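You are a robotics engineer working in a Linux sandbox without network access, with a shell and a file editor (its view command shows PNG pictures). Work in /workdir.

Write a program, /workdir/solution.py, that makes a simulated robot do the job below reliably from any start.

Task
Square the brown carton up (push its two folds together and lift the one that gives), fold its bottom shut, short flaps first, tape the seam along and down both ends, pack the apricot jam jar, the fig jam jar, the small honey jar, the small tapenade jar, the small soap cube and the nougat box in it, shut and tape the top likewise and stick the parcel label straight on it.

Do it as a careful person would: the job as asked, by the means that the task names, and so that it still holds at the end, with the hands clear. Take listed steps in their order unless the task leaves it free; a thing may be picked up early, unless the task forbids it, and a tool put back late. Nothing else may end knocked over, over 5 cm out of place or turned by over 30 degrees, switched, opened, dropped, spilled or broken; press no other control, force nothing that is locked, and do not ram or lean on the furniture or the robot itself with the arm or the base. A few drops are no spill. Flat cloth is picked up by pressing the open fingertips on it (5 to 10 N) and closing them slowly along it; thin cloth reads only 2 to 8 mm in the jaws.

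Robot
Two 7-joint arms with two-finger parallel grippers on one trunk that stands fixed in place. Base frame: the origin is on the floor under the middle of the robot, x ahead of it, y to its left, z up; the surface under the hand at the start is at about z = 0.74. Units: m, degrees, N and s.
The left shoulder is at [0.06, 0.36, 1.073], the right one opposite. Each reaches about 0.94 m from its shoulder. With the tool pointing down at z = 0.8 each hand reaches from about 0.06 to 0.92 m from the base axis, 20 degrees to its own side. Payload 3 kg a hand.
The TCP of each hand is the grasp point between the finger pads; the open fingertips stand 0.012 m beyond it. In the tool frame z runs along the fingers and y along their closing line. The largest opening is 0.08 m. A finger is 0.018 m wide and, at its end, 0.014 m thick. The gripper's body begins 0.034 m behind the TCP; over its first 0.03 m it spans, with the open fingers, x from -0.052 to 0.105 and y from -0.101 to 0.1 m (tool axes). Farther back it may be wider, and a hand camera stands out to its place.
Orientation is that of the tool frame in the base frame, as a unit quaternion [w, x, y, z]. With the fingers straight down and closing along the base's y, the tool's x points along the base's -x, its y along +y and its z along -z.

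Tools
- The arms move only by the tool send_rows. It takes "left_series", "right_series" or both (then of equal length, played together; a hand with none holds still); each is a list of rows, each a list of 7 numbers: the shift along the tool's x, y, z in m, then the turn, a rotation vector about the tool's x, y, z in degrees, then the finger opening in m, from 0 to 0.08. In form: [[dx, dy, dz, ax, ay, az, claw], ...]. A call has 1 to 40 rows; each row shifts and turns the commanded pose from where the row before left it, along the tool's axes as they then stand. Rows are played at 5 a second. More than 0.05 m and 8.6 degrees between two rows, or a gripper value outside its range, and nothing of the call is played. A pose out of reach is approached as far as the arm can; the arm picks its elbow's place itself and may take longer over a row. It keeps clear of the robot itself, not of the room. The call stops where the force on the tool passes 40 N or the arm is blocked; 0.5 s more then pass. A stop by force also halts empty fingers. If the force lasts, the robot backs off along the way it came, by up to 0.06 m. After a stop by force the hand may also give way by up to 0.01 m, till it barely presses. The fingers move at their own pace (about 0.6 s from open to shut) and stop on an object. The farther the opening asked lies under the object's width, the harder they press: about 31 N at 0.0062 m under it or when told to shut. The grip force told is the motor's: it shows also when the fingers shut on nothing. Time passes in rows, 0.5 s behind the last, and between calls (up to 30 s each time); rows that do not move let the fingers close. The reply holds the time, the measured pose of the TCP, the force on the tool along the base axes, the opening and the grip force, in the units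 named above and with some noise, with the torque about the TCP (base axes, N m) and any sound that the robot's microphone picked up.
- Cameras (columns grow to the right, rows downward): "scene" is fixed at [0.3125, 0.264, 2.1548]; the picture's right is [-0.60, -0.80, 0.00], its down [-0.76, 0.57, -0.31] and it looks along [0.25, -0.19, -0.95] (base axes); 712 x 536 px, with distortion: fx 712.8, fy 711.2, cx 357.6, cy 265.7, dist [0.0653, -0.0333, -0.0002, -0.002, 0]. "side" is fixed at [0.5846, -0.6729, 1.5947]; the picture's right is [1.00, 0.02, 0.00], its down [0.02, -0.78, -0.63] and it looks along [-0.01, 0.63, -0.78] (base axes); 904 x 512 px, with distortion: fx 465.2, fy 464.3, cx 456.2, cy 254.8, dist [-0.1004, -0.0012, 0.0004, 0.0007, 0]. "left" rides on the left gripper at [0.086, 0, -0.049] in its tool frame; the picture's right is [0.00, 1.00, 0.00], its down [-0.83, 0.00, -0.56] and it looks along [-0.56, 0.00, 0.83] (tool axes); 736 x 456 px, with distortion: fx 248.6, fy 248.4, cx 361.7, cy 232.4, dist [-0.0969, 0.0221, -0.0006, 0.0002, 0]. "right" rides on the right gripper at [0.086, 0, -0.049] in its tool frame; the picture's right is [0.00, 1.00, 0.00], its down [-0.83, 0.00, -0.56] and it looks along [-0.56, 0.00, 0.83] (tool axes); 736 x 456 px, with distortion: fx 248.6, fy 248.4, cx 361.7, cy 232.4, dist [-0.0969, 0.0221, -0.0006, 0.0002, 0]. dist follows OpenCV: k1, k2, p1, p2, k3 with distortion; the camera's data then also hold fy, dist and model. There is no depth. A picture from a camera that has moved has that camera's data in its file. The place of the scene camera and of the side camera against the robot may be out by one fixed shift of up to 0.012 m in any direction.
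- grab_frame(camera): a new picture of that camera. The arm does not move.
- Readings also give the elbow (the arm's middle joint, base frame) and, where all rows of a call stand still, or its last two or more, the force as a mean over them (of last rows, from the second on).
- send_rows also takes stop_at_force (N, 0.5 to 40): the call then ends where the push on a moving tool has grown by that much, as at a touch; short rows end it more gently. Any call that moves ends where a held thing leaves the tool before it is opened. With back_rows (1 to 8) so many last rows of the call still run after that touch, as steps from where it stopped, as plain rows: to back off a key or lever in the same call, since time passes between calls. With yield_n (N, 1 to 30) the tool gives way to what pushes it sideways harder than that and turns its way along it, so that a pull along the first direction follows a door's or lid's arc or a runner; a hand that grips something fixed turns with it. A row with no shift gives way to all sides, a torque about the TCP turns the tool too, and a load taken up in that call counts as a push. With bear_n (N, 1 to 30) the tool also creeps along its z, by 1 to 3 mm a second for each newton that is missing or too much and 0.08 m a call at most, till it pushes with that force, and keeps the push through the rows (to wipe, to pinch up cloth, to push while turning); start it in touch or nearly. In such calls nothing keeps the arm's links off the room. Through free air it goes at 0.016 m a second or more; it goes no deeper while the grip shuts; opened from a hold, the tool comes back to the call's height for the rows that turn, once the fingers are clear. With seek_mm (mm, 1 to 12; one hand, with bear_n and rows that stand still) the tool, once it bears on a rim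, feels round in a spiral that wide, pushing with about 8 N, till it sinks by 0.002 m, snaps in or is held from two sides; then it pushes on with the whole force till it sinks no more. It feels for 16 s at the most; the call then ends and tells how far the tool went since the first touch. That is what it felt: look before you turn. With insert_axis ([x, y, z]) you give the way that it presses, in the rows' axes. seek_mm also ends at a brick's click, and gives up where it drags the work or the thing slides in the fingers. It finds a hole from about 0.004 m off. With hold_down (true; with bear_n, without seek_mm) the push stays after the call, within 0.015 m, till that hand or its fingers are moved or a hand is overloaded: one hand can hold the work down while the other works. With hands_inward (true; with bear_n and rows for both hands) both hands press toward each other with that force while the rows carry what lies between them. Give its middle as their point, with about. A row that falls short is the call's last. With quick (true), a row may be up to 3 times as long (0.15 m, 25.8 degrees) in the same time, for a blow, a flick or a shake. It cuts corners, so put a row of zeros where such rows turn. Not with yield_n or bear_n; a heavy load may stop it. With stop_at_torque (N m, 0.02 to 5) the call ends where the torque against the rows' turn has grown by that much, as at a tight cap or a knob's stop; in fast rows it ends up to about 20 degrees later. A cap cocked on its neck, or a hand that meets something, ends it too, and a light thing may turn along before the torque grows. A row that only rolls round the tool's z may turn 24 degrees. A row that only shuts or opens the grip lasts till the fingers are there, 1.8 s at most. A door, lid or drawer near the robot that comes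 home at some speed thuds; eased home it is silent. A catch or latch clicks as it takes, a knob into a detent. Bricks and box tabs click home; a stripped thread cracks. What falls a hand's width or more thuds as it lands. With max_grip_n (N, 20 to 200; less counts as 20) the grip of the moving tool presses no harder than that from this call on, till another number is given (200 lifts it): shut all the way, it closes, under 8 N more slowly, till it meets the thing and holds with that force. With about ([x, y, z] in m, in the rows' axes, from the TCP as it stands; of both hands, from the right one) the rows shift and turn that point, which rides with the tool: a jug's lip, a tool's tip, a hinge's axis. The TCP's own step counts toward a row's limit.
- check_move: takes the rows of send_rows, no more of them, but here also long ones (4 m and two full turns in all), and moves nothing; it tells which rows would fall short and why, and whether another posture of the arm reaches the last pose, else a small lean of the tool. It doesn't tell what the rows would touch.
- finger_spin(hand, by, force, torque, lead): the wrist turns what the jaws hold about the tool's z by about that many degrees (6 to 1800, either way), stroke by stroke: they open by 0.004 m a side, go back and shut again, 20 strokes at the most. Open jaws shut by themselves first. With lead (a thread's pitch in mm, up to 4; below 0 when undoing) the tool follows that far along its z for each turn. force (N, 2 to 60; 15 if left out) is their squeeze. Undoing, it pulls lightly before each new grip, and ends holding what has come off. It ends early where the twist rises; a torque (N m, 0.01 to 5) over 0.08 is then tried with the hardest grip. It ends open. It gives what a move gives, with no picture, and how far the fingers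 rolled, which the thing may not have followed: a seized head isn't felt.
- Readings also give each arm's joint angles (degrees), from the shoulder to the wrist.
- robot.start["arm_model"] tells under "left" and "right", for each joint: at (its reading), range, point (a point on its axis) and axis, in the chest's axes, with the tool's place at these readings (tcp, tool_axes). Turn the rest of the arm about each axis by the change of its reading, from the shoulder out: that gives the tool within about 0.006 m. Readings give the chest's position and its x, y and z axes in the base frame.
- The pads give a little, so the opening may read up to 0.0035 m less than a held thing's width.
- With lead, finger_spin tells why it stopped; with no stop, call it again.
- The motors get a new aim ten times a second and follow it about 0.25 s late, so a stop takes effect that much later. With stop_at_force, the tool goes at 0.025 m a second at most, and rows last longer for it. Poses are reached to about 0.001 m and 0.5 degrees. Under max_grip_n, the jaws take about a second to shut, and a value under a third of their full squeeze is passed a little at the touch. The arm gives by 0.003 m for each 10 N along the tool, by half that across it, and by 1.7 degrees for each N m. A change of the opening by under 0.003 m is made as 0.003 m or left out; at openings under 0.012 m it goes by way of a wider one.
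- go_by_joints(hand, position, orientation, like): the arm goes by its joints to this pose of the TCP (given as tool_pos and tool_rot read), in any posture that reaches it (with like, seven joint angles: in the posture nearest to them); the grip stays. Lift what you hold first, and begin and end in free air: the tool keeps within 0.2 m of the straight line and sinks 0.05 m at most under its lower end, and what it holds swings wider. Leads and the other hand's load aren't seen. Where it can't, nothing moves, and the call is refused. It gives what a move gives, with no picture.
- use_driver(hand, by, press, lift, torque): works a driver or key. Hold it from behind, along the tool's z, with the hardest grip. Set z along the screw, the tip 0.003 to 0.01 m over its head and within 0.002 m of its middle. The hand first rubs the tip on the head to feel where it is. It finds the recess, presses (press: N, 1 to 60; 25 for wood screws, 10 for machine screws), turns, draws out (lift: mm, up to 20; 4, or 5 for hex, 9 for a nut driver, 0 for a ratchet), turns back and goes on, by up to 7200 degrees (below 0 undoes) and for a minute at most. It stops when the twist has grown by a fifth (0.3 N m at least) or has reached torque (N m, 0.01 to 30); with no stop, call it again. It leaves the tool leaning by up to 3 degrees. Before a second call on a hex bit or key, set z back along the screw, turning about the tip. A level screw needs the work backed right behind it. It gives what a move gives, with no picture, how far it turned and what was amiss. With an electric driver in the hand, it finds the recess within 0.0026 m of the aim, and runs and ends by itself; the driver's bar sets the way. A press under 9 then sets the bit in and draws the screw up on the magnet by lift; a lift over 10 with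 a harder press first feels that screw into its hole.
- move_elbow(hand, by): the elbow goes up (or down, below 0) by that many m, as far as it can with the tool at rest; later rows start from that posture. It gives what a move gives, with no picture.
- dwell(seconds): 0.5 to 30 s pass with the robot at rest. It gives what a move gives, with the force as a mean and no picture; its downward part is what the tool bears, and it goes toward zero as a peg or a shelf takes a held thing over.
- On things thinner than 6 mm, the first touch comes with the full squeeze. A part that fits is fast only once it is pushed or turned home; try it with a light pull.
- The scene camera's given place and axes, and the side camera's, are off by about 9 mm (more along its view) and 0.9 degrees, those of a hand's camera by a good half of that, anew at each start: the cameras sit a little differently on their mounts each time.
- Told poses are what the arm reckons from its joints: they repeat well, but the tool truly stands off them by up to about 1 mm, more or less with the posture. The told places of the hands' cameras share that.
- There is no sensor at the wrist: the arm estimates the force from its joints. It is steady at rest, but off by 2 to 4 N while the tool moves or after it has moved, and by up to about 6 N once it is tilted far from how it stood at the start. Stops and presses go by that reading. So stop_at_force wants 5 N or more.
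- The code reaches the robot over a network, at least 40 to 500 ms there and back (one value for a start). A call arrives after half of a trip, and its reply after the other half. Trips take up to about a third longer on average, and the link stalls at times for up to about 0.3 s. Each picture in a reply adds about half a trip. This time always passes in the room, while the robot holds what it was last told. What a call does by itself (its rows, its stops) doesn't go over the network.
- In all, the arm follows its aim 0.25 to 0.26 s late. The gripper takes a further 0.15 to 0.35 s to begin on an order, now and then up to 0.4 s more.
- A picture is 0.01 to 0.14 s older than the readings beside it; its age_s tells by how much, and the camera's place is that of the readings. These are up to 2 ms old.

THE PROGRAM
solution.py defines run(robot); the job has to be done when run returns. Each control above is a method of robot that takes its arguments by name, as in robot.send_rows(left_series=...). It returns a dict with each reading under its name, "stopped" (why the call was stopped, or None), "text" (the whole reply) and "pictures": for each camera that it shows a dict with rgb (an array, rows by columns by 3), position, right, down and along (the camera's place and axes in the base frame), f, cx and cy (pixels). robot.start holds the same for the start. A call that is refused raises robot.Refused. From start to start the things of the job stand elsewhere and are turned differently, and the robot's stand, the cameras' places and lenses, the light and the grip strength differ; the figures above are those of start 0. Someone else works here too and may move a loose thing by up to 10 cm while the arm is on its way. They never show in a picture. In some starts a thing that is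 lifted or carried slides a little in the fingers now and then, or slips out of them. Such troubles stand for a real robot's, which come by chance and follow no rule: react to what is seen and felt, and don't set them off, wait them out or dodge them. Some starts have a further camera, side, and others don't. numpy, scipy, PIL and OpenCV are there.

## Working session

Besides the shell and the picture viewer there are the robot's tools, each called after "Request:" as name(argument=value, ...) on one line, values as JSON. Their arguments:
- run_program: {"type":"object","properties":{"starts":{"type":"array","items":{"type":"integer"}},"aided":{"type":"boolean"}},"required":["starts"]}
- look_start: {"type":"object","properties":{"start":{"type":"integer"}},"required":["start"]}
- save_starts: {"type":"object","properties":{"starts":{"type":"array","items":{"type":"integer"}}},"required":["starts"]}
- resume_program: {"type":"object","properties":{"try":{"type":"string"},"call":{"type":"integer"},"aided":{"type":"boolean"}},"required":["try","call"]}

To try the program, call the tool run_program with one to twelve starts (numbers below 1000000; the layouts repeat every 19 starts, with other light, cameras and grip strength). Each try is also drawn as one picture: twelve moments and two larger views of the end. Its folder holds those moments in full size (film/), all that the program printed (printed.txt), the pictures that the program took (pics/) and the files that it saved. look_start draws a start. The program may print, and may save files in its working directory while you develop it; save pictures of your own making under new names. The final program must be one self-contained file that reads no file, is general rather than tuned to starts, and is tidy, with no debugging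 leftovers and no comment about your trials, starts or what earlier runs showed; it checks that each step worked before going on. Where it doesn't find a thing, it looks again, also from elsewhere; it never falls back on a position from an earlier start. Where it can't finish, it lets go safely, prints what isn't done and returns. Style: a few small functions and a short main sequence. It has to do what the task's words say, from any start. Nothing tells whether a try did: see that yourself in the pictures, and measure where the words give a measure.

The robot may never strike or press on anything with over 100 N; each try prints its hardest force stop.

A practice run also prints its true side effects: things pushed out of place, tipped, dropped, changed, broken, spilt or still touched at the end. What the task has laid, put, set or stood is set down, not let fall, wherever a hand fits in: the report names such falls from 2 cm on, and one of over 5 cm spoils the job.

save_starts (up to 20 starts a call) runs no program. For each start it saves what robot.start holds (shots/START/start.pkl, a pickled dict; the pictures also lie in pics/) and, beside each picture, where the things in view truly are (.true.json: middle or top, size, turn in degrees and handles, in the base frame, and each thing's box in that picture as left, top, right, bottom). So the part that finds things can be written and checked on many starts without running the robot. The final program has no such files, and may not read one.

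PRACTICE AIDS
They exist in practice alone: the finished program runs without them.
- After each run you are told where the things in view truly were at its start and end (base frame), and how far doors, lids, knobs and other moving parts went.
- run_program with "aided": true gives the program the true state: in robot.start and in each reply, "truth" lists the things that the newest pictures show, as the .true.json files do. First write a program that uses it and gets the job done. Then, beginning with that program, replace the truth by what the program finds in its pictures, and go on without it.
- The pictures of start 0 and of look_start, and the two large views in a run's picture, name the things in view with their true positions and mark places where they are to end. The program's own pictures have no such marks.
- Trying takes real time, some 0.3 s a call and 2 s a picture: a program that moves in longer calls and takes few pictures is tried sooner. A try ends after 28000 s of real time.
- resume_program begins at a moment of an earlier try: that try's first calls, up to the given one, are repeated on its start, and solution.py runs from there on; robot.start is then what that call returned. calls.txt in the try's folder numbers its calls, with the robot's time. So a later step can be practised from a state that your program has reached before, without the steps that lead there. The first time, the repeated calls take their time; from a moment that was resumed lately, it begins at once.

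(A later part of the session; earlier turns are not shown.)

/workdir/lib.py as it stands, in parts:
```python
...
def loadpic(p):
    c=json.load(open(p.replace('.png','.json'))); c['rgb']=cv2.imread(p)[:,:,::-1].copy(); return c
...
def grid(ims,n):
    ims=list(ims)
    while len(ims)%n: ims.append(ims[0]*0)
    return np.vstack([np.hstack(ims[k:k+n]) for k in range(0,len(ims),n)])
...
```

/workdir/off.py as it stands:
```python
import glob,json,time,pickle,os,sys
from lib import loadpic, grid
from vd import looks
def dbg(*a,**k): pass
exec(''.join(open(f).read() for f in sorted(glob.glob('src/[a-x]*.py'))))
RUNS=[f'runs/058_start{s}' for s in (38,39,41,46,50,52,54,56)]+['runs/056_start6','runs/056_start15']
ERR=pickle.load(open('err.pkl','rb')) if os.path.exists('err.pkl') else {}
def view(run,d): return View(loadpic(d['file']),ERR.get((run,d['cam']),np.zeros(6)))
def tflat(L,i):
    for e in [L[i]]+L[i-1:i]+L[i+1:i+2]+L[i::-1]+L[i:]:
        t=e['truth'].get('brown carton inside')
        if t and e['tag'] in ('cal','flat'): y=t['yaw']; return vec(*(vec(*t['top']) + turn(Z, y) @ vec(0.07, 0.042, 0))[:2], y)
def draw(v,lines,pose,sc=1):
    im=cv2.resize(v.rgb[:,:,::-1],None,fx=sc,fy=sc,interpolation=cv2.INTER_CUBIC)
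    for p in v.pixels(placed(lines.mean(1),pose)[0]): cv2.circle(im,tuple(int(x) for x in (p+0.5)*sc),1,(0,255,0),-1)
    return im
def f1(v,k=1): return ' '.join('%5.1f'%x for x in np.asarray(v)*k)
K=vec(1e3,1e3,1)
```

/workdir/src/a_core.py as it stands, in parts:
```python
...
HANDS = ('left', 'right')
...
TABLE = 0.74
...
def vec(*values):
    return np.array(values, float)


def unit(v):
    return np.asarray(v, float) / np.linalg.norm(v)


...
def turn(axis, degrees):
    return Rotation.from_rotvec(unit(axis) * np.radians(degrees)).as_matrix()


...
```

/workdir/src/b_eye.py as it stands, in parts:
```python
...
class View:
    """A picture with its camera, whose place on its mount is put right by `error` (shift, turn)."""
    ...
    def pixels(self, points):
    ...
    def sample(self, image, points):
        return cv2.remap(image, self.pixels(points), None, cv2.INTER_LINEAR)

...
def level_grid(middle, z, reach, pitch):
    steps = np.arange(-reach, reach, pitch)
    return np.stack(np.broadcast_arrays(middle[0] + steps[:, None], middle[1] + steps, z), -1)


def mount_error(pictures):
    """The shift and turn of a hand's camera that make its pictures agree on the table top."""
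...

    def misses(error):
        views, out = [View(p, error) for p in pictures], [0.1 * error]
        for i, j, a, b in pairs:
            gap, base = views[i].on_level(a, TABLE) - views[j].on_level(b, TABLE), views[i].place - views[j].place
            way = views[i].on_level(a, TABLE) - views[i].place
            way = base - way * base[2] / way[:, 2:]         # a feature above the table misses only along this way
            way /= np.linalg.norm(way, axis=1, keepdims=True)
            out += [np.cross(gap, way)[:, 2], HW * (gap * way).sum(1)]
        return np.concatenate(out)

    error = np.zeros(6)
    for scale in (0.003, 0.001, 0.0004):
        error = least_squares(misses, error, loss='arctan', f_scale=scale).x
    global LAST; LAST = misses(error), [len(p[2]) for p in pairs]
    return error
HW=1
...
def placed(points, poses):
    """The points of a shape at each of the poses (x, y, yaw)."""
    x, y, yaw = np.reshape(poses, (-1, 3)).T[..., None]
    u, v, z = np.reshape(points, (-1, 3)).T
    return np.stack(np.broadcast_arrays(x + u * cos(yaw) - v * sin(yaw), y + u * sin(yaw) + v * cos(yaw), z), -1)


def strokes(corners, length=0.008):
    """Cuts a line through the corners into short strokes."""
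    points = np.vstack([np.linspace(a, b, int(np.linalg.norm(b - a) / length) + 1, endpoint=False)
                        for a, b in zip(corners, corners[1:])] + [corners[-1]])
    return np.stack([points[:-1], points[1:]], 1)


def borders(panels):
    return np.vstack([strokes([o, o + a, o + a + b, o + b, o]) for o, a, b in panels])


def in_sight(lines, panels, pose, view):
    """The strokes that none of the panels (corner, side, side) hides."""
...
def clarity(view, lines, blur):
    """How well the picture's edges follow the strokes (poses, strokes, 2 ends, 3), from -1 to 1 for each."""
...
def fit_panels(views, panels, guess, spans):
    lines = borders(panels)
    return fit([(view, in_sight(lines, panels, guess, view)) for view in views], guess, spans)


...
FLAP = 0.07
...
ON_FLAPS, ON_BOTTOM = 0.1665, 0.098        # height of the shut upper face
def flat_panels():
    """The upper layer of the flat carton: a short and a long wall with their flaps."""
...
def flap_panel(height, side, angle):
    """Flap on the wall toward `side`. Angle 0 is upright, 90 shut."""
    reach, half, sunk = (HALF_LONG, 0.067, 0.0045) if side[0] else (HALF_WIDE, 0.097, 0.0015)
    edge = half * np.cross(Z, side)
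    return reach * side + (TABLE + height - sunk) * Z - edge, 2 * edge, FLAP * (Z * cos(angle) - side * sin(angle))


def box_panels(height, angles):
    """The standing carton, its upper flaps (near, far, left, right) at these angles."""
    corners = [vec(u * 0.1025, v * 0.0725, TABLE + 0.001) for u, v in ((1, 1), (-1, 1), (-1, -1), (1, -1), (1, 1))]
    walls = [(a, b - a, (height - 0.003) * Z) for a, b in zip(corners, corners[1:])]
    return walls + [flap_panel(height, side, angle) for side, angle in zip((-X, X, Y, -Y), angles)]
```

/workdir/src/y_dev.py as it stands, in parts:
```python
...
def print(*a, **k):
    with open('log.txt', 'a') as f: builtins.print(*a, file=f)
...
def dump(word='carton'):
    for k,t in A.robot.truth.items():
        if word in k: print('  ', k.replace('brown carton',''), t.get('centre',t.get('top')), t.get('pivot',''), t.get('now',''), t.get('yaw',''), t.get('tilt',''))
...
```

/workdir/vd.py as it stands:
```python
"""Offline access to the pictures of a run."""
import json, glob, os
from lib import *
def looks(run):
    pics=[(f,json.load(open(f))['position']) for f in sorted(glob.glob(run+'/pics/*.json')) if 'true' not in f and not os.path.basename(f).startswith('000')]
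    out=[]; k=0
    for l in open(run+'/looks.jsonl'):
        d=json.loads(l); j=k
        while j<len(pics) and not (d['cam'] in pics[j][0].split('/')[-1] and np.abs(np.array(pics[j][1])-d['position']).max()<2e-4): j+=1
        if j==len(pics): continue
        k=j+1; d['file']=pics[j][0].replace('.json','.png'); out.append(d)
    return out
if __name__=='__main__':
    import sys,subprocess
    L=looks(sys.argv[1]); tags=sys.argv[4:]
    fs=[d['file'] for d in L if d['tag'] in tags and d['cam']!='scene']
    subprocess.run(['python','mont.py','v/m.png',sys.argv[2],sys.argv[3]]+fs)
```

View /workdir/v/m.png

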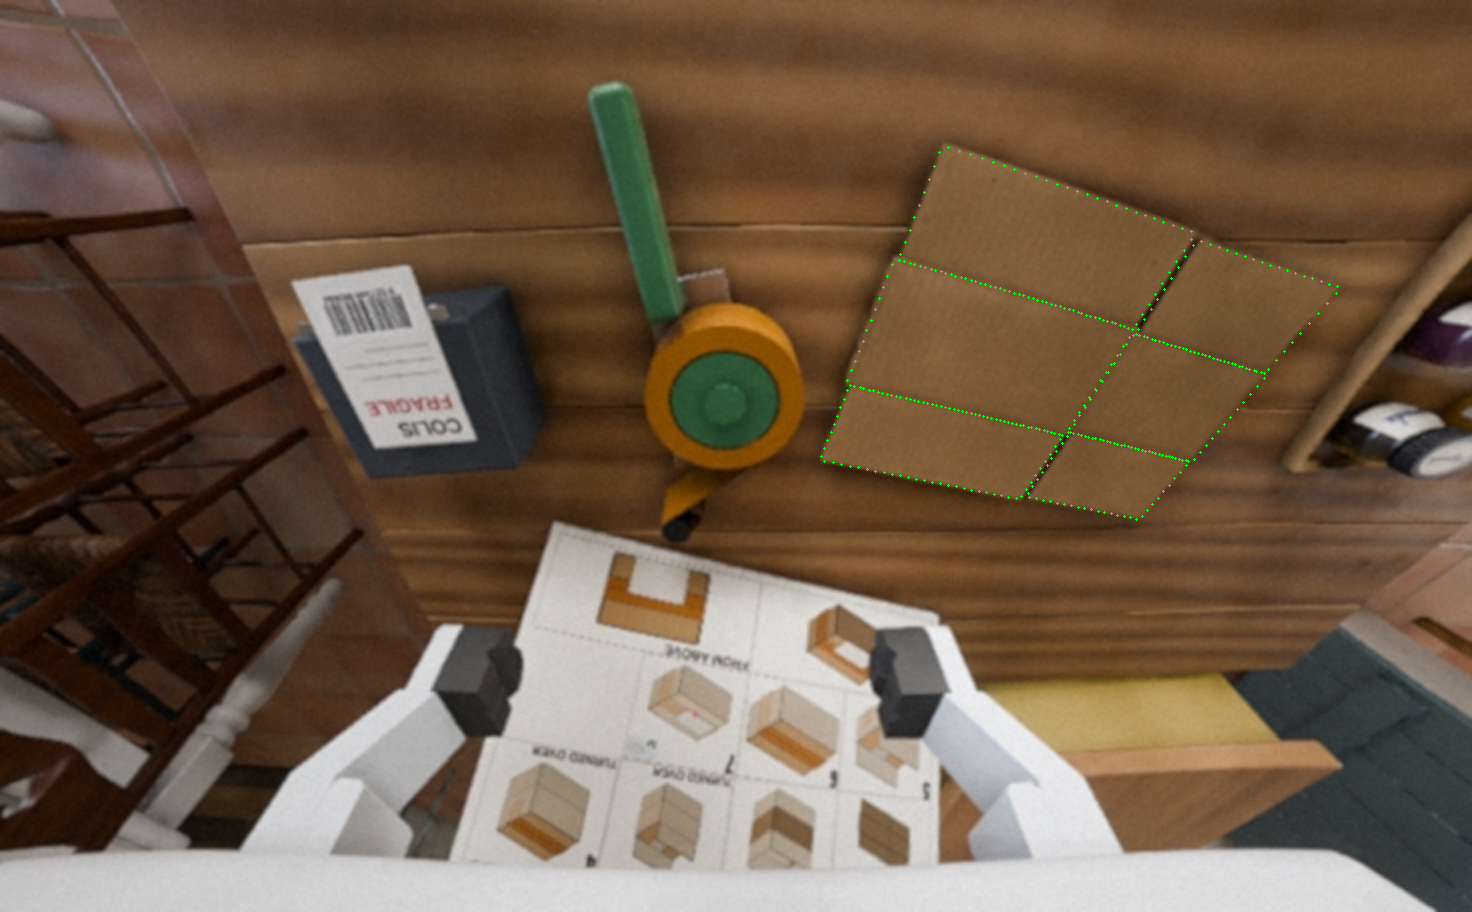

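```bash
cd /workdir; python - <<'E'
import re
s=open('src/b_eye.py').read()
s=s.replace("def misses(error):\n        views, out = [View(p, error) for p in pictures], [0.1 * error]","def misses(error, HW):\n        views, out = [View(p, error) for p in pictures], [0.1 * error]")
s=s.replace("""    for scale in (0.003, 0.001, 0.0004):
        error = least_squares(misses, error, loss='arctan', f_scale=scale).x
    global LAST; LAST = misses(error), [len(p[2]) for p in pairs]
    return error""","""    out=[error]
    for scale,hw in ((0.003,0), (0.001,0), (0.0005,0),(0.0006,0.5),(0.0006,1)):
        error = least_squares(misses, error, loss='arctan', f_scale=scale,args=(hw,)).x; out.append(error)
    return out""")
open('/tmp/b_eye_x.py','w').write(s)
E
cat > t_cal2.py <<'E'
exec(open('off.py').read()); exec(open('/tmp/b_eye_x.py').read())
A=[]
for run in RUNS:
    L=looks(run); i=[d['tag'] for d in L].index('flat'); tr=tflat(L,i)
    for h in HANDS:
        P=[loadpic(d['file']) for d in L[:i+2] if d['cam']==h]
        es=mount_error(P[:5]); row=[]; ERR[run,h]=es[-1]
        for e in es:
            r=[]
            for p in P:
                v=View(p,e); px=v.pixels(placed(borders(flat_panels()).mean(1),tr))[0]
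                if ((px>0)&(px<(736,300))).all(1).mean()<0.85: continue
                q,m=fit_panels([v],flat_panels(),tr,(0.008,0.008,1e-3)); r.append(q[:2]-tr[:2])
            row.append(np.sqrt((np.array(r)**2).sum(1).mean())*1e3)
        A.append(row); print(run[5:],h[0],len(r),f1(row),f1(es[3][:3],1e3),f1(es[5][:3],1e3))
print(f1(np.mean(A,0)),f1(np.max(A,0)))
pickle.dump(ERR,open('err.pkl','wb'))
E
time python t_cal2.py
```

```text
058_start38 l 4   1.6   4.5   4.7   5.2   4.3   4.7  -0.8  -2.0   6.2  -0.8  -1.8   5.6
058_start38 r 3   5.4   1.0   0.9   0.5   0.5   0.5   0.6  -2.3  -8.3   0.7  -2.4  -8.0
058_start39 l 2   6.7   3.1   4.0   4.0   1.3   1.1   0.7   2.0   8.6   0.4   3.2   5.8
058_start39 r 4   5.1   3.2   2.9   3.2   3.0   3.0   0.5  -0.6  -1.3   0.5  -0.5  -1.6
058_start41 l 2   6.5   2.6   2.7   2.6   3.0   3.0   1.9   6.7  -8.9   1.8   6.5  -8.6
058_start41 r 3   5.6   1.7   1.2   2.3   1.0   1.5   3.0  -1.2   2.0   3.2  -1.7   2.1
058_start46 l 3   9.5   2.5   2.2   2.0   2.0   2.7  -6.0  -4.3  -0.1  -6.0  -3.8  -1.4
058_start46 r 3   7.3   3.3   2.0   1.6   1.9   1.7   1.0   0.6  -2.1   0.9   0.5  -1.8
058_start50 l 3   6.6   2.6   1.7   1.8   1.6   1.6   1.2  -0.6  -4.2   1.2  -0.5  -4.5
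058_start50 r 5   9.7   2.0   1.8   1.6   1.6   1.7   6.4  -1.0  -6.7   6.4  -1.2  -6.2
058_start52 l 4   7.1   1.4   1.2   1.1   1.2   1.1  -1.2   3.0 -10.3  -1.4   3.1 -10.4
058_start52 r 2  14.9   2.4   1.5   1.4   1.5   1.3   1.0   3.0   5.5   0.9   3.1   5.5
058_start54 l 2  13.8   1.2   1.3   1.4   1.2   1.4   5.8  -4.6   6.4   5.8  -4.4   6.3
058_start54 r 3   2.3   1.6   1.6   1.4   1.2   1.3  -0.2  -2.0  -2.4  -0.3  -1.7  -2.8
058_start56 l 2   8.2   3.2   4.3   4.6   3.6   3.6  -3.6   4.8  -3.7  -2.8   3.9  -1.9
058_start56 r 5   5.1   0.6   0.8   0.9   0.7   0.7   2.6  -3.0   2.1   2.6  -3.1   2.5
056_start6 l 2  12.5   0.4   1.9   2.1   1.8   1.9   4.7   4.6   1.5   4.7   4.3   1.8
056_start6 r 5   8.8   0.4   0.6   0.5   0.5   0.9   1.2  -5.3   0.4   1.4  -4.7  -1.0
056_start15 l 4   9.2   0.7   1.0   1.0   1.2   1.3  -4.2   5.6   1.2  -4.3   5.6   1.0
056_start15 r 2  13.6   3.8   1.3   1.2   1.8   2.1   6.8  -4.2 -10.2   6.9  -4.7  -9.3
  8.0   2.1   2.0   2.0   1.7   1.9  14.9   4.5   4.7   5.2   4.3   4.7
real	1m31.195s
user	2m1.665s
sys	0m2.474s
```

```bash
cd /workdir; python - <<'E'
s=open('src/b_eye.py').read()
s=s.replace("def misses(error):\n        views, out = [View(p, error) for p in pictures], [0.1 * error]","def misses(error, flatness):\n        views, out = [View(p, error) for p in pictures], [0.1 * error]")
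s=s.replace("HW * (gap","flatness * (gap").replace("HW=1\n","")
s=s.replace("""    for scale in (0.003, 0.001, 0.0004):
        error = least_squares(misses, error, loss='arctan', f_scale=scale).x
    global LAST; LAST = misses(error), [len(p[2]) for p in pairs]
""","""    for scale, flatness in ((0.003, 0), (0.001, 0), (0.0006, 0.5)):
        error = least_squares(misses, error, loss='arctan', f_scale=scale, args=(flatness,)).x
""")
open('src/b_eye.py','w').write(s)
E
cat > t_cal.py <<'E'
exec(open('off.py').read())
for run in RUNS:
    L=looks(run); i=[d['tag'] for d in L].index('flat'); tr=tflat(L,i)
    for h in HANDS:
        P=[loadpic(d['file']) for d in L[:i+2] if d['cam']==h]
        e=ERR[run,h]=mount_error(P); r=[]
        for k,p in enumerate(P):
            v=View(p,e); px=v.pixels(placed(borders(flat_panels()).mean(1),tr))[0]
            if ((px>0)&(px<(736,300))).all(1).mean()<0.85: continue
            q,m=fit_panels([v],flat_panels(),tr,(0.008,0.008,1e-3)); r.append('%d:%s'%(k,f1(q[:2]-tr[:2],1e3)))
        print(run[5:],h[0],f1(e[:3],1e3),'|',' | '.join(r))
pickle.dump(ERR,open('err.pkl','wb'))
E
python t_cal.py
cat >> off.py <<'E'
def ttruth(L,i):
    T={}
    for e in L[max(0,i-1):i+2]:
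        if e['tag']==L[i]['tag']: T.update(e['truth'])
    return T
def tbox(L,i,base):
    T=ttruth(L,i); t=T.get('brown carton inside')
    if not t: return None,None
    b=vec(*t['top'][:2],(t['yaw']-base+90)%180-90+base); R=turn(Z,b[2]); an=[np.nan]*4
    for k,f in T.items():
        if 'flap' in k and 'pivot' in f and f['pivot'][2]>0.83 and ('bottom' in k)==(L[i]['tag'][0]=='b' or t['top'][2]>0.85):
            u=R.T@(vec(*f['pivot'])-vec(*b[:2],0)); an[int(u[0]>0) if abs(u[0])>0.09 else 2+int(u[1]<0)]=f['now']
    return b,vec(*an)
STATES={'b_open':(ON_FLAPS,90,(0,0,0,0)),'b_short':(ON_FLAPS,90,(53,53,0,0)),'b_swung':(ON_FLAPS,0,(53,53,0,0)),'b_spread':(ON_FLAPS,0,(53,53,-27,-27)),
 'held':(None,0,(90,)*4),'b_taped':(ON_FLAPS,0,(90,)*4),'t_open':(ON_BOTTOM,0,(0,)*4),'t_long':(ON_BOTTOM,0,(0,0,-76,-70)),'t_spread':(ON_BOTTOM,0,(-50,-50,-76,-70)),'t_packed':(ON_BOTTOM,0,(-50,-50,-76,-70)),
 't_short':(ON_BOTTOM,0,(57,57,-76,-70)),'t_raised':(ON_BOTTOM,0,(57,57,-27,-27)),'t_taped':(ON_BOTTOM,0,(90,)*4)}
def boxcases(runs=None):
  for run in runs or RUNS:
    L=looks(run); top=False
    for i,d in enumerate(L):
        top|=d['tag']=='t_open'
        if d['tag'] in STATES and L[i-1]['tag']!=d['tag']:
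            H,base,an=STATES[d['tag']]; H=H or (ON_BOTTOM if top else ON_FLAPS)
            b,ta=tbox(L,i,base)
            if b is None: continue
            yield run,d['tag'],[view(run,e) for e in L[i:i+2] if e['tag']==d['tag'] and e['cam']!='scene'],H,an,b,ta
E
cat > t_box.py <<'E'
exec(open('off.py').read())
rng=np.random.default_rng(0); R={}; ims=[]
for run,tag,V,H,an,b,ta in boxcases():
    t=time.time(); g=b+rng.uniform(-1,1,3)*(0.02,0.02,4)
    p,m=fit_panels(V,box_panels(H,an),g,(0.1,0.1,16)); R.setdefault(tag,[]).append(np.r_[(p-b)*K,m,time.time()-t])
    if run=='runs/056_start15' and tag in ('b_spread','t_spread','held','t_raised'): ims.append(draw(V[-1],in_sight(borders(box_panels(H,an)),box_panels(H,an),p,V[-1]),p,2)[:600,600:])
for k,r in R.items(): r=np.array(r); print('%-9s'%k,len(r),'mean',f1(r.mean(0)[:3]),'max',f1(abs(r).max(0)[:3]),'m %.2f-%.2f t %.1f'%(r[:,3].min(),r[:,3].max(),r[:,4].mean()))
cv2.imwrite('v/m.png',grid(ims[:4],2))
E
python t_box.py
```

```text
058_start38 l  -1.1  -0.0   4.5 | 0:  0.2   5.0 | 2:  2.3   4.7 | 4:  0.6   4.7 | 5:  1.5   1.7
058_start38 r   1.1  -1.6  -8.8 | 0:  0.7   0.4 | 2:  0.9   0.1 | 5:  0.6   0.4
058_start39 l   0.5   2.8   6.3 | 0: -1.0   1.0 | 5: -1.3   1.0
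058_start39 r   0.5  -0.4  -1.4 | 0:  1.4  -3.9 | 3:  1.0  -3.0 | 4:  1.4  -3.1 | 5:  0.8  -2.6
058_start41 l   2.3   6.8  -8.9 | 0:  0.1   2.1 | 5:  0.1   2.1
058_start41 r   3.4  -2.6   4.9 | 0: -1.1  -0.7 | 4: -1.1  -0.8 | 5:  0.0   0.7
058_start46 l  -6.1  -4.9   0.6 | 0:  1.6  -0.4 | 4:  0.7   2.2 | 5:  1.8   0.1
058_start46 r   1.0   1.0  -2.6 | 0:  0.0  -2.4 | 4:  0.9   0.3 | 5:  0.7  -0.2
058_start50 l   1.2   0.0  -5.2 | 0:  1.4   0.2 | 2:  1.0   1.0 | 5:  1.0  -0.2
058_start50 r   6.4  -1.6  -5.9 | 0:  1.4  -0.4 | 2:  0.7  -1.4 | 3:  1.4  -1.3 | 4:  1.0  -0.7 | 5:  0.7  -0.7
058_start52 l  -1.3   2.6  -9.8 | 0: -1.3   0.0 | 2: -1.2  -0.4 | 4: -1.8   0.7 | 5: -1.0  -0.4
058_start52 r   1.1   1.9   7.2 | 0: -0.4  -2.1 | 5: -0.4  -2.6
058_start54 l   5.9  -4.9   6.9 | 0:  1.0   0.6 | 5:  0.7   0.7
058_start54 r   0.1  -1.0  -4.5 | 0:  1.2  -0.9 | 4:  0.7   0.7 | 5:  0.3  -0.5
058_start56 l  -3.1   2.8   0.3 | 0:  0.5  -0.9 | 5:  0.3  -0.7
058_start56 r   2.8  -3.1   2.0 | 0:  1.0   0.4 | 2:  0.6   0.2 | 3:  0.5   0.1 | 4:  0.7   0.7 | 5:  0.7   0.9
056_start6 l   4.7   4.1   2.2 | 0:  0.5  -1.8 | 5: -0.1  -1.1
056_start6 r   1.2  -5.8   0.8 | 0:  0.1  -0.5 | 2: -0.2  -0.4 | 3:  0.1   0.2 | 4:  0.3  -0.3 | 5:  0.1   0.2
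056_start15 l  -3.8   5.4   1.8 | 0:  1.3  -0.4 | 3:  1.0  -0.4 | 4:  0.7   0.7 | 5:  0.7  -0.4
056_start15 r   7.2  -3.9 -10.5 | 0:  0.1  -1.4 | 5:  0.2  -1.0
b_open    7 mean  -0.1  -6.9  -0.3 max   0.9  13.0   0.7 m 0.46-0.49 t 0.8
b_short   7 mean  -0.3  -0.6  -0.2 max   1.3   2.4   0.6 m 0.52-0.56 t 0.8
b_swung   7 mean  -4.5   2.6  -2.5 max   6.1   3.9   3.1 m 0.44-0.48 t 0.7
b_spread  7 mean  -4.9   1.0  -1.4 max   6.2   2.5   2.3 m 0.48-0.54 t 0.8
held      9 mean  -0.5   0.8   0.3 max   2.3   2.2   0.9 m 0.41-0.48 t 0.5
b_taped   3 mean  -0.9  -0.6  -0.2 max   1.3   1.3   1.1 m 0.42-0.45 t 0.8
t_open    3 mean  -0.9  -0.9   0.2 max   1.1   1.8   0.6 m 0.54-0.58 t 0.7
t_long    3 mean  -0.9  -0.3  -0.1 max   1.4   1.4   0.3 m 0.66-0.67 t 0.8
t_spread  3 mean   0.3  -0.0   0.2 max   0.9   0.5   0.8 m 0.58-0.64 t 0.8
t_packed  2 mean   0.5   0.2   0.3 max   0.7   0.7   0.7 m 0.51-0.56 t 0.7
t_short   2 mean  -0.8   0.1   0.2 max   1.1   0.5   0.5 m 0.57-0.57 t 0.6
t_raised  2 mean  -0.8   0.3   0.2 max   1.0   0.9   0.5 m 0.54-0.57 t 0.7
t_taped   2 mean  -0.5  -0.5   0.3 max   0.9   1.0   0.7 m 0.45-0.48 t 0.7
```

View /workdir/v/m.png

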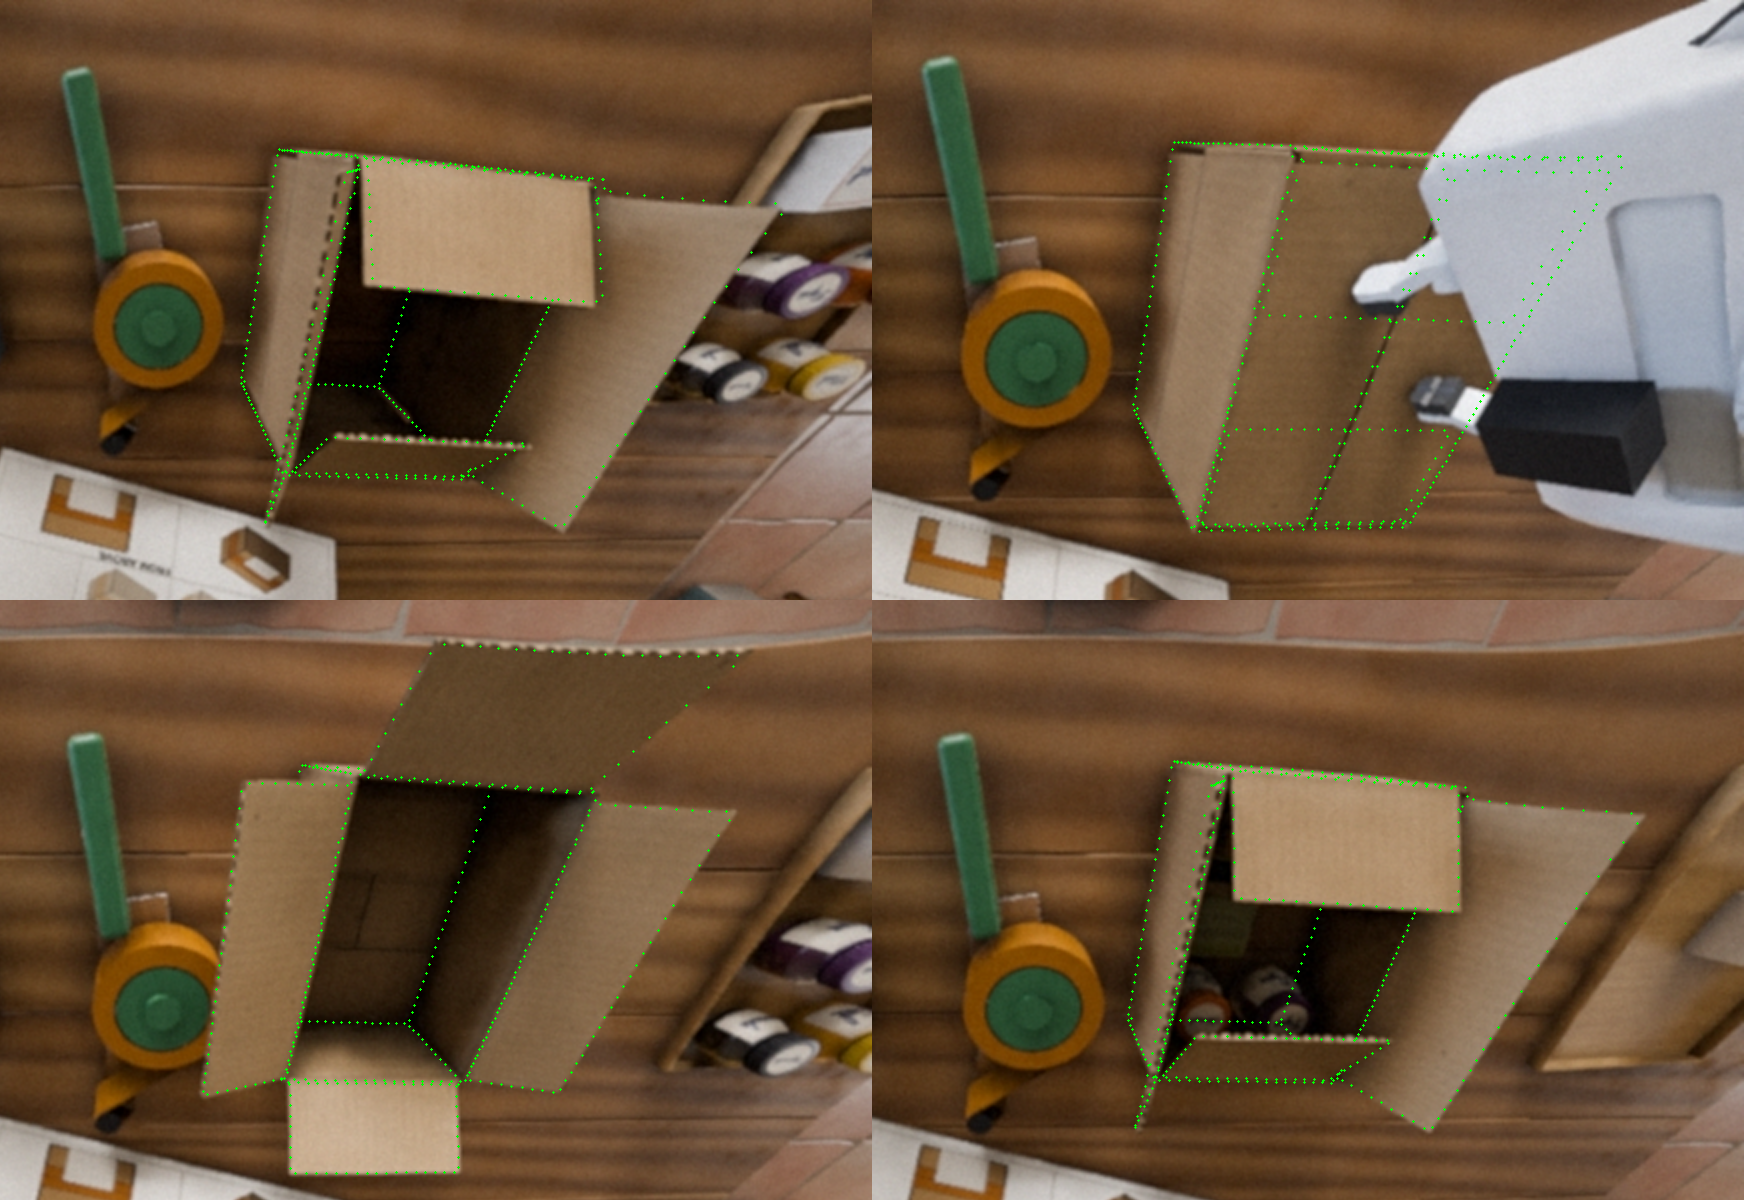

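```bash
cd /workdir; grep -h -E "tube|b_open|b_short|b_swung|b_spread|on_end| down " runs/058_start{38,41,52}/log.txt runs/056_start15/log.txt | sed 's/|l.*| th/| th/' | cut -c1-170
python - <<'E'
s=open('src/b_eye.py').read()
s+='''

def lying_panels(end_on):
    """The carton open toward the robot: as a tube on a long wall, or with a shut bottom on an end."""
    half_y, half_z = (0.0725, 0.1025) if end_on else (0.1025, 0.0725)
    corners = [vec(-0.046, v * half_y, TABLE + 0.0005 + (w + 1) * half_z) for v, w in ((1, 1), (-1, 1), (-1, -1), (1, -1), (1, 1))]
    panels = []
    for a, b in zip(corners, corners[1:]):
        slot = 0.005 * unit(b - a)
        panels += [(a, b - a, (0.097 if end_on else 0.092) * X), (a + slot, b - a - 2 * slot, -FLAP * X)]
        if not end_on:
            panels.append((a + slot + 0.092 * X, b - a - 2 * slot, FLAP * X))
    return panels


def flap_angles(views, pose, height, expected):
    """The angles at which the upper flaps (near, far, left, right) are seen to stand."""
    angles, trials = list(expected), np.arange(-130, 111, 3)
    for k, side in enumerate((-X, X, Y, -Y)):
        others = box_panels(height, angles)
        del others[4 + k]
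        merits = []
        for angle in trials:
            o, a, b = flap_panel(height, side, angle)
            lines = strokes([o, o + b, o + a + b, o + a], 0.01)
            seen = [(view, in_sight(lines, others, pose, view)) for view in views]
            merits.append(sum(clarity(view, placed(s, pose).reshape(1, -1, 2, 3), 1.5).sum() for view, s in seen if len(s)) / len(lines) / len(views))
        merits = np.array(merits)
        angles[k] = trials[np.argmax(merits)]
        MER.append((merits.max(), merits[np.abs(trials-angles[k])>20].max()))
    return vec(*angles)
MER=[]
'''
open('src/b_eye.py','w').write(s)
E
cat > t_box2.py <<'E'
exec(open('off.py').read())
R={}
for run,tag,V,H,an,b,ta in boxcases():
    p,m=fit_panels(V,box_panels(H,an),b,(0.01,0.01,4)); MER.clear(); t=time.time()
    a=flap_angles(V,p,H,an); M=np.array(MER); R.setdefault(tag,[]).append(np.r_[a-ta,M[:,0],M[:,0]-M[:,1],time.time()-t])
import warnings; warnings.simplefilter('ignore')
for k,r in R.items(): r=np.array(r); print('%-9s'%k,'max',f1(np.nanmax(abs(r[:,:4]),0)),'m',f1(r[:,4:8].min(0),100),'margin',f1(r[:,8:12].min(0),100),'t%.1f'%r[0,-1])
ims=[]
for run in RUNS:
    L=looks(run)
    for i,d in enumerate(L):
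        if d['tag'] in('tube','on_end') and d['cam']=='left':
            T=ttruth(L,i); c=T['brown carton']; V=[view(run,e) for e in L[i:i+2]]; P=lying_panels(d['tag']=='on_end')
            g=vec(*c['centre'][:2],0)
            if d['tag']=='on_end': g=vec(*T['brown carton left top flap' if 'brown carton left top flap' in T else 'brown carton right top flap']['pivot'][:2],0)+(0.0445,0,0)
            p,m=fit_panels(V,P,g,(0.1,0.1,16)); print(run[5:],d['tag'],f1(p-g,K),c['yaw'],'m %.2f'%m)
            if run[-2:]=='15': ims.append(draw(V[1],in_sight(borders(P),P,p,V[1]),p,2)[:600,600:])
cv2.imwrite('v/m.png',grid(ims,2))
E
python t_box2.py
```

```text
#45 ('tube', array([  0.572,  -0.019, -90.   ]), np.float64(0.57), np.float64(-0.018125216386742637)) | th 90  in 529,-19,813 y-90 t0
#56 ('b_open', '601,-12', 90, 'off', '1,8') | th 86  in 601,-12,900 y-90 t90
#62 ('b_short', '600,-13', 90, 'off', '-1,-1') | th 90 LB:54 RB:54 in 600,-13,900 y-90 t90
#71 ('b_swung', '620,-20', 0, 'off', '10,-0') | th 87 LB:54 RB:54 in 620,-20,900 y-180 t90
#78 ('b_spread', '620,-21', 0, 'off', '0,-1') | th 87 BB:-26 FB:-27 LB:54 RB:54 in 620,-21,900 y-180 t90
#44 ('tube', array([  0.573,  -0.11 , -90.   ]), np.float64(0.57), np.float64(-0.10879088961340533)) | th 90  in 531,-110,813 y-90 t0
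#56 ('b_open', '601,-42', 90, 'off', '1,8') | th 86  in 601,-42,900 y-90 t90
#62 ('b_short', '600,-42', 90, 'off', '-1,0') | th 90 LB:54 RB:54 in 600,-42,900 y-90 t90
#71 ('b_swung', '617,-50', 0, 'off', '7,-0') | th 87 LB:54 RB:53 in 617,-50,900 y-180 t90
#78 ('b_spread', '616,-48', 0, 'off', '-1,2') | th 87 BB:-26 FB:-26 LB:54 RB:53 in 616,-48,900 y180 t90
#44 ('tube', array([  0.568,   0.05 , -90.   ]), np.float64(0.57), np.float64(0.053178340375578406)) | th 89  in 526,50,813 y-90 t0
#55 ('b_open', '600,51', 90, 'off', '0,6') | th 86  in 600,51,900 y-90 t90
#61 ('b_short', '600,52', 91, 'off', '0,1') | th 89 LB:54 RB:54 in 600,52,900 y-89 t90
#70 ('b_swung', '613,45', 0, 'off', '3,-0') | th 87 LB:54 RB:54 in 613,45,900 y-180 t90
#77 ('b_spread', '613,47', 0, 'off', '0,2') | th 87 BB:-27 FB:-26 LB:54 RB:54 in 613,47,900 y180 t90
#145 down | th 90 BB:90 FB:90 RB:90 in 590,46,844 y89 t90
#45 ('tube', array([  0.57 ,   0.099, -90.   ]), np.float64(0.57), np.float64(0.09967307559129578)) | th 90  in 528,99,813 y-90 t0
#56 ('b_open', '601,17', 90, 'off', '1,7') | th 87  in 601,17,900 y-90 t90
#62 ('b_short', '601,18', 91, 'off', '0,1') | th 89 LB:53 RB:54 in 601,18,900 y-89 t90
#71 ('b_swung', '616,10', 0, 'off', '6,0') | th 87 LB:53 RB:53 in 616,10,900 y-180 t90
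#78 ('b_spread', '616,10', 0, 'off', '0,0') | th 87 BB:-27 FB:-27 LB:53 RB:53 in 616,10,900 y180 t90
#140 down | th 89 BB:90 FB:90 RB:90 in 600,11,843 y-90 t91
b_open    max   8.0   4.0   1.5   2.1 m  21.9  32.4  58.8  45.1 margin  16.0  15.9  21.8  12.3 t0.4
b_short   max   7.1   1.1   1.5   1.1 m  36.1  40.4  59.6  61.5 margin  16.6  21.6  28.4  20.6 t0.4
b_swung   max   5.6   1.0   1.9   1.1 m  37.5  30.1  29.0  33.5 margin   5.3   2.7  10.5   9.3 t0.3
b_spread  max   8.1   3.4   4.5   4.6 m  47.5  50.2  33.4  36.9 margin   0.7   9.4   4.1  13.3 t0.3
held      max 210.7 219.7   2.5   4.0 m  17.9  34.5  32.1  46.0 margin   8.0   1.8  16.9  21.1 t0.2
b_taped   max  90.9 219.9  19.2  40.2 m  19.6  35.6  33.1  33.3 margin  12.9   0.5   3.6   2.7 t0.3
t_open    max   2.3   0.9   1.5   2.0 m  68.9  44.8  47.3  47.5 margin  36.5  22.0  12.6  10.8 t0.4
t_long    max   2.3   0.9   2.2   4.0 m  63.9  67.1  54.4  44.2 margin  39.6  22.2  15.5   6.5 t0.3
t_spread  max  49.7   1.5   2.0   1.7 m  44.5  72.0  61.1  50.9 margin   4.7  24.5  26.8  19.3 t0.4
t_packed  max  52.7   1.3   2.0   3.8 m  48.8  70.1  59.6  50.0 margin   2.8  23.0  26.8  21.9 t0.3
t_short   max   2.3   1.3   2.0   3.8 m  70.0  60.8  58.5  48.6 margin  16.3  23.2  27.3  24.5 t0.3
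t_raised  max   2.3   1.3   1.5   3.2 m  71.2  60.8  55.4  47.8 margin  17.1  22.6  25.5  22.4 t0.3
t_taped   max  90.9  51.9  16.3  40.2 m  32.0  36.0  33.0  41.9 margin  18.4   4.2   0.8   9.7 t0.3
058_start38 tube  -1.0   0.7   0.0 -90.0 m 0.46
058_start39 tube  -1.6  -0.8   0.2 -90.0 m 0.44
058_start41 tube  -1.6   0.9   0.0 -90.0 m 0.43
058_start46 tube  -1.1   1.1  -0.3 -90.0 m 0.48
058_start52 tube  -2.1  -1.0  -0.3 -90.0 m 0.44
058_start52 on_end  -3.0  -1.9  -1.4 89.0 m 0.41
056_start6 tube  -2.0  -2.0  -0.1 -90.0 m 0.44
056_start6 on_end  -2.4  -1.0  -0.1 -91.0 m 0.45
056_start15 tube  -1.0   0.1   0.2 -90.0 m 0.47
056_start15 on_end  -3.5   0.8   0.1 -90.0 m 0.44
```

View /workdir/v/m.png

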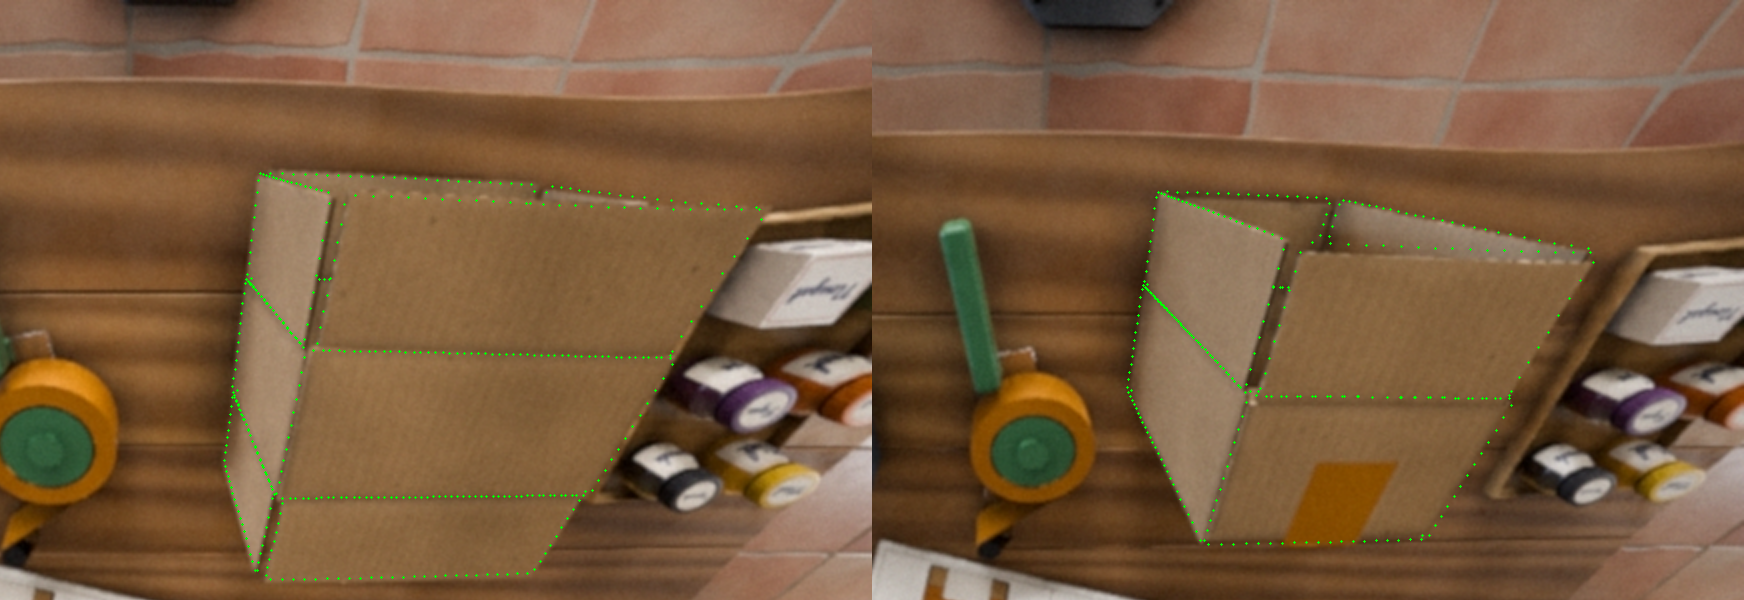

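```bash
cd /workdir; cat > ortho.py <<'E'
exec(open('off.py').read())
def ortho(v,c,z,reach,pitch):
    return v.sample(v.rgb,level_grid(c,z,reach,pitch))[::-1,::-1,::-1].copy()
if __name__=='__main__':
    ims=[]
    for run in ('runs/056_start6','runs/056_start15','runs/058_start52'):
        L=looks(run); T={}
        for d in L:
            T.update(d['truth'])
            if d['tag']=='good_far': ims.append(ortho(view(run,d),T['goods tray']['centre'],0.803,0.16,0.0008)); break
    for run,tag in (('runs/058_start38','gun'),('runs/058_start38','abort'),('runs/058_start46','abort'),('runs/056_start6','gun')):
        L=looks(run); T={}
        for d in L:
            T.update(d['truth'])
            if d['tag']==tag and d['cam']=='right': print(T['green tape gun']); ims.append(ortho(view(run,d),T['green tape gun']['centre'],0.785,0.16,0.0008)); break
    run='runs/056_start6'
    for d in looks(run):
        if d['tag']=='label': t=d['truth']['parcel label']; print(t); ims.append(ortho(view(run,d),t['centre'],0.816,0.16,0.0008))
    cv2.imwrite('v/m.png',grid(ims,4))
E
python ortho.py
```

```text
{'name': 'green tape gun', 'centre': [0.606, -0.291, 0.769], 'size': [0.307, 0.125, 0.058], 'yaw': -6.0, 'tilt': 0, 'foot_top_z': [0.74, 0.798], 'handles': [[0.511, -0.298, 0.769]]}
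{'name': 'green tape gun', 'centre': [0.606, -0.291, 0.769], 'size': [0.307, 0.125, 0.058], 'yaw': -6.0, 'tilt': 0, 'foot_top_z': [0.74, 0.798], 'handles': [[0.511, -0.298, 0.769]]}
{'name': 'green tape gun', 'centre': [0.635, -0.242, 0.769], 'size': [0.307, 0.125, 0.058], 'yaw': 4.0, 'tilt': 0, 'foot_top_z': [0.74, 0.798], 'handles': [[0.543, -0.266, 0.769]]}
{'name': 'green tape gun', 'centre': [0.603, -0.401, 0.769], 'size': [0.307, 0.125, 0.058], 'yaw': 1.0, 'tilt': 0, 'foot_top_z': [0.74, 0.798], 'handles': [[0.51, -0.419, 0.769]]}
{'name': 'parcel label', 'centre': [0.653, -0.568, 0.815], 'size': [0.076, 0.114, 0.0], 'yaw': -73.0, 'tilt': 0, 'foot_top_z': [0.814, 0.816]}
```

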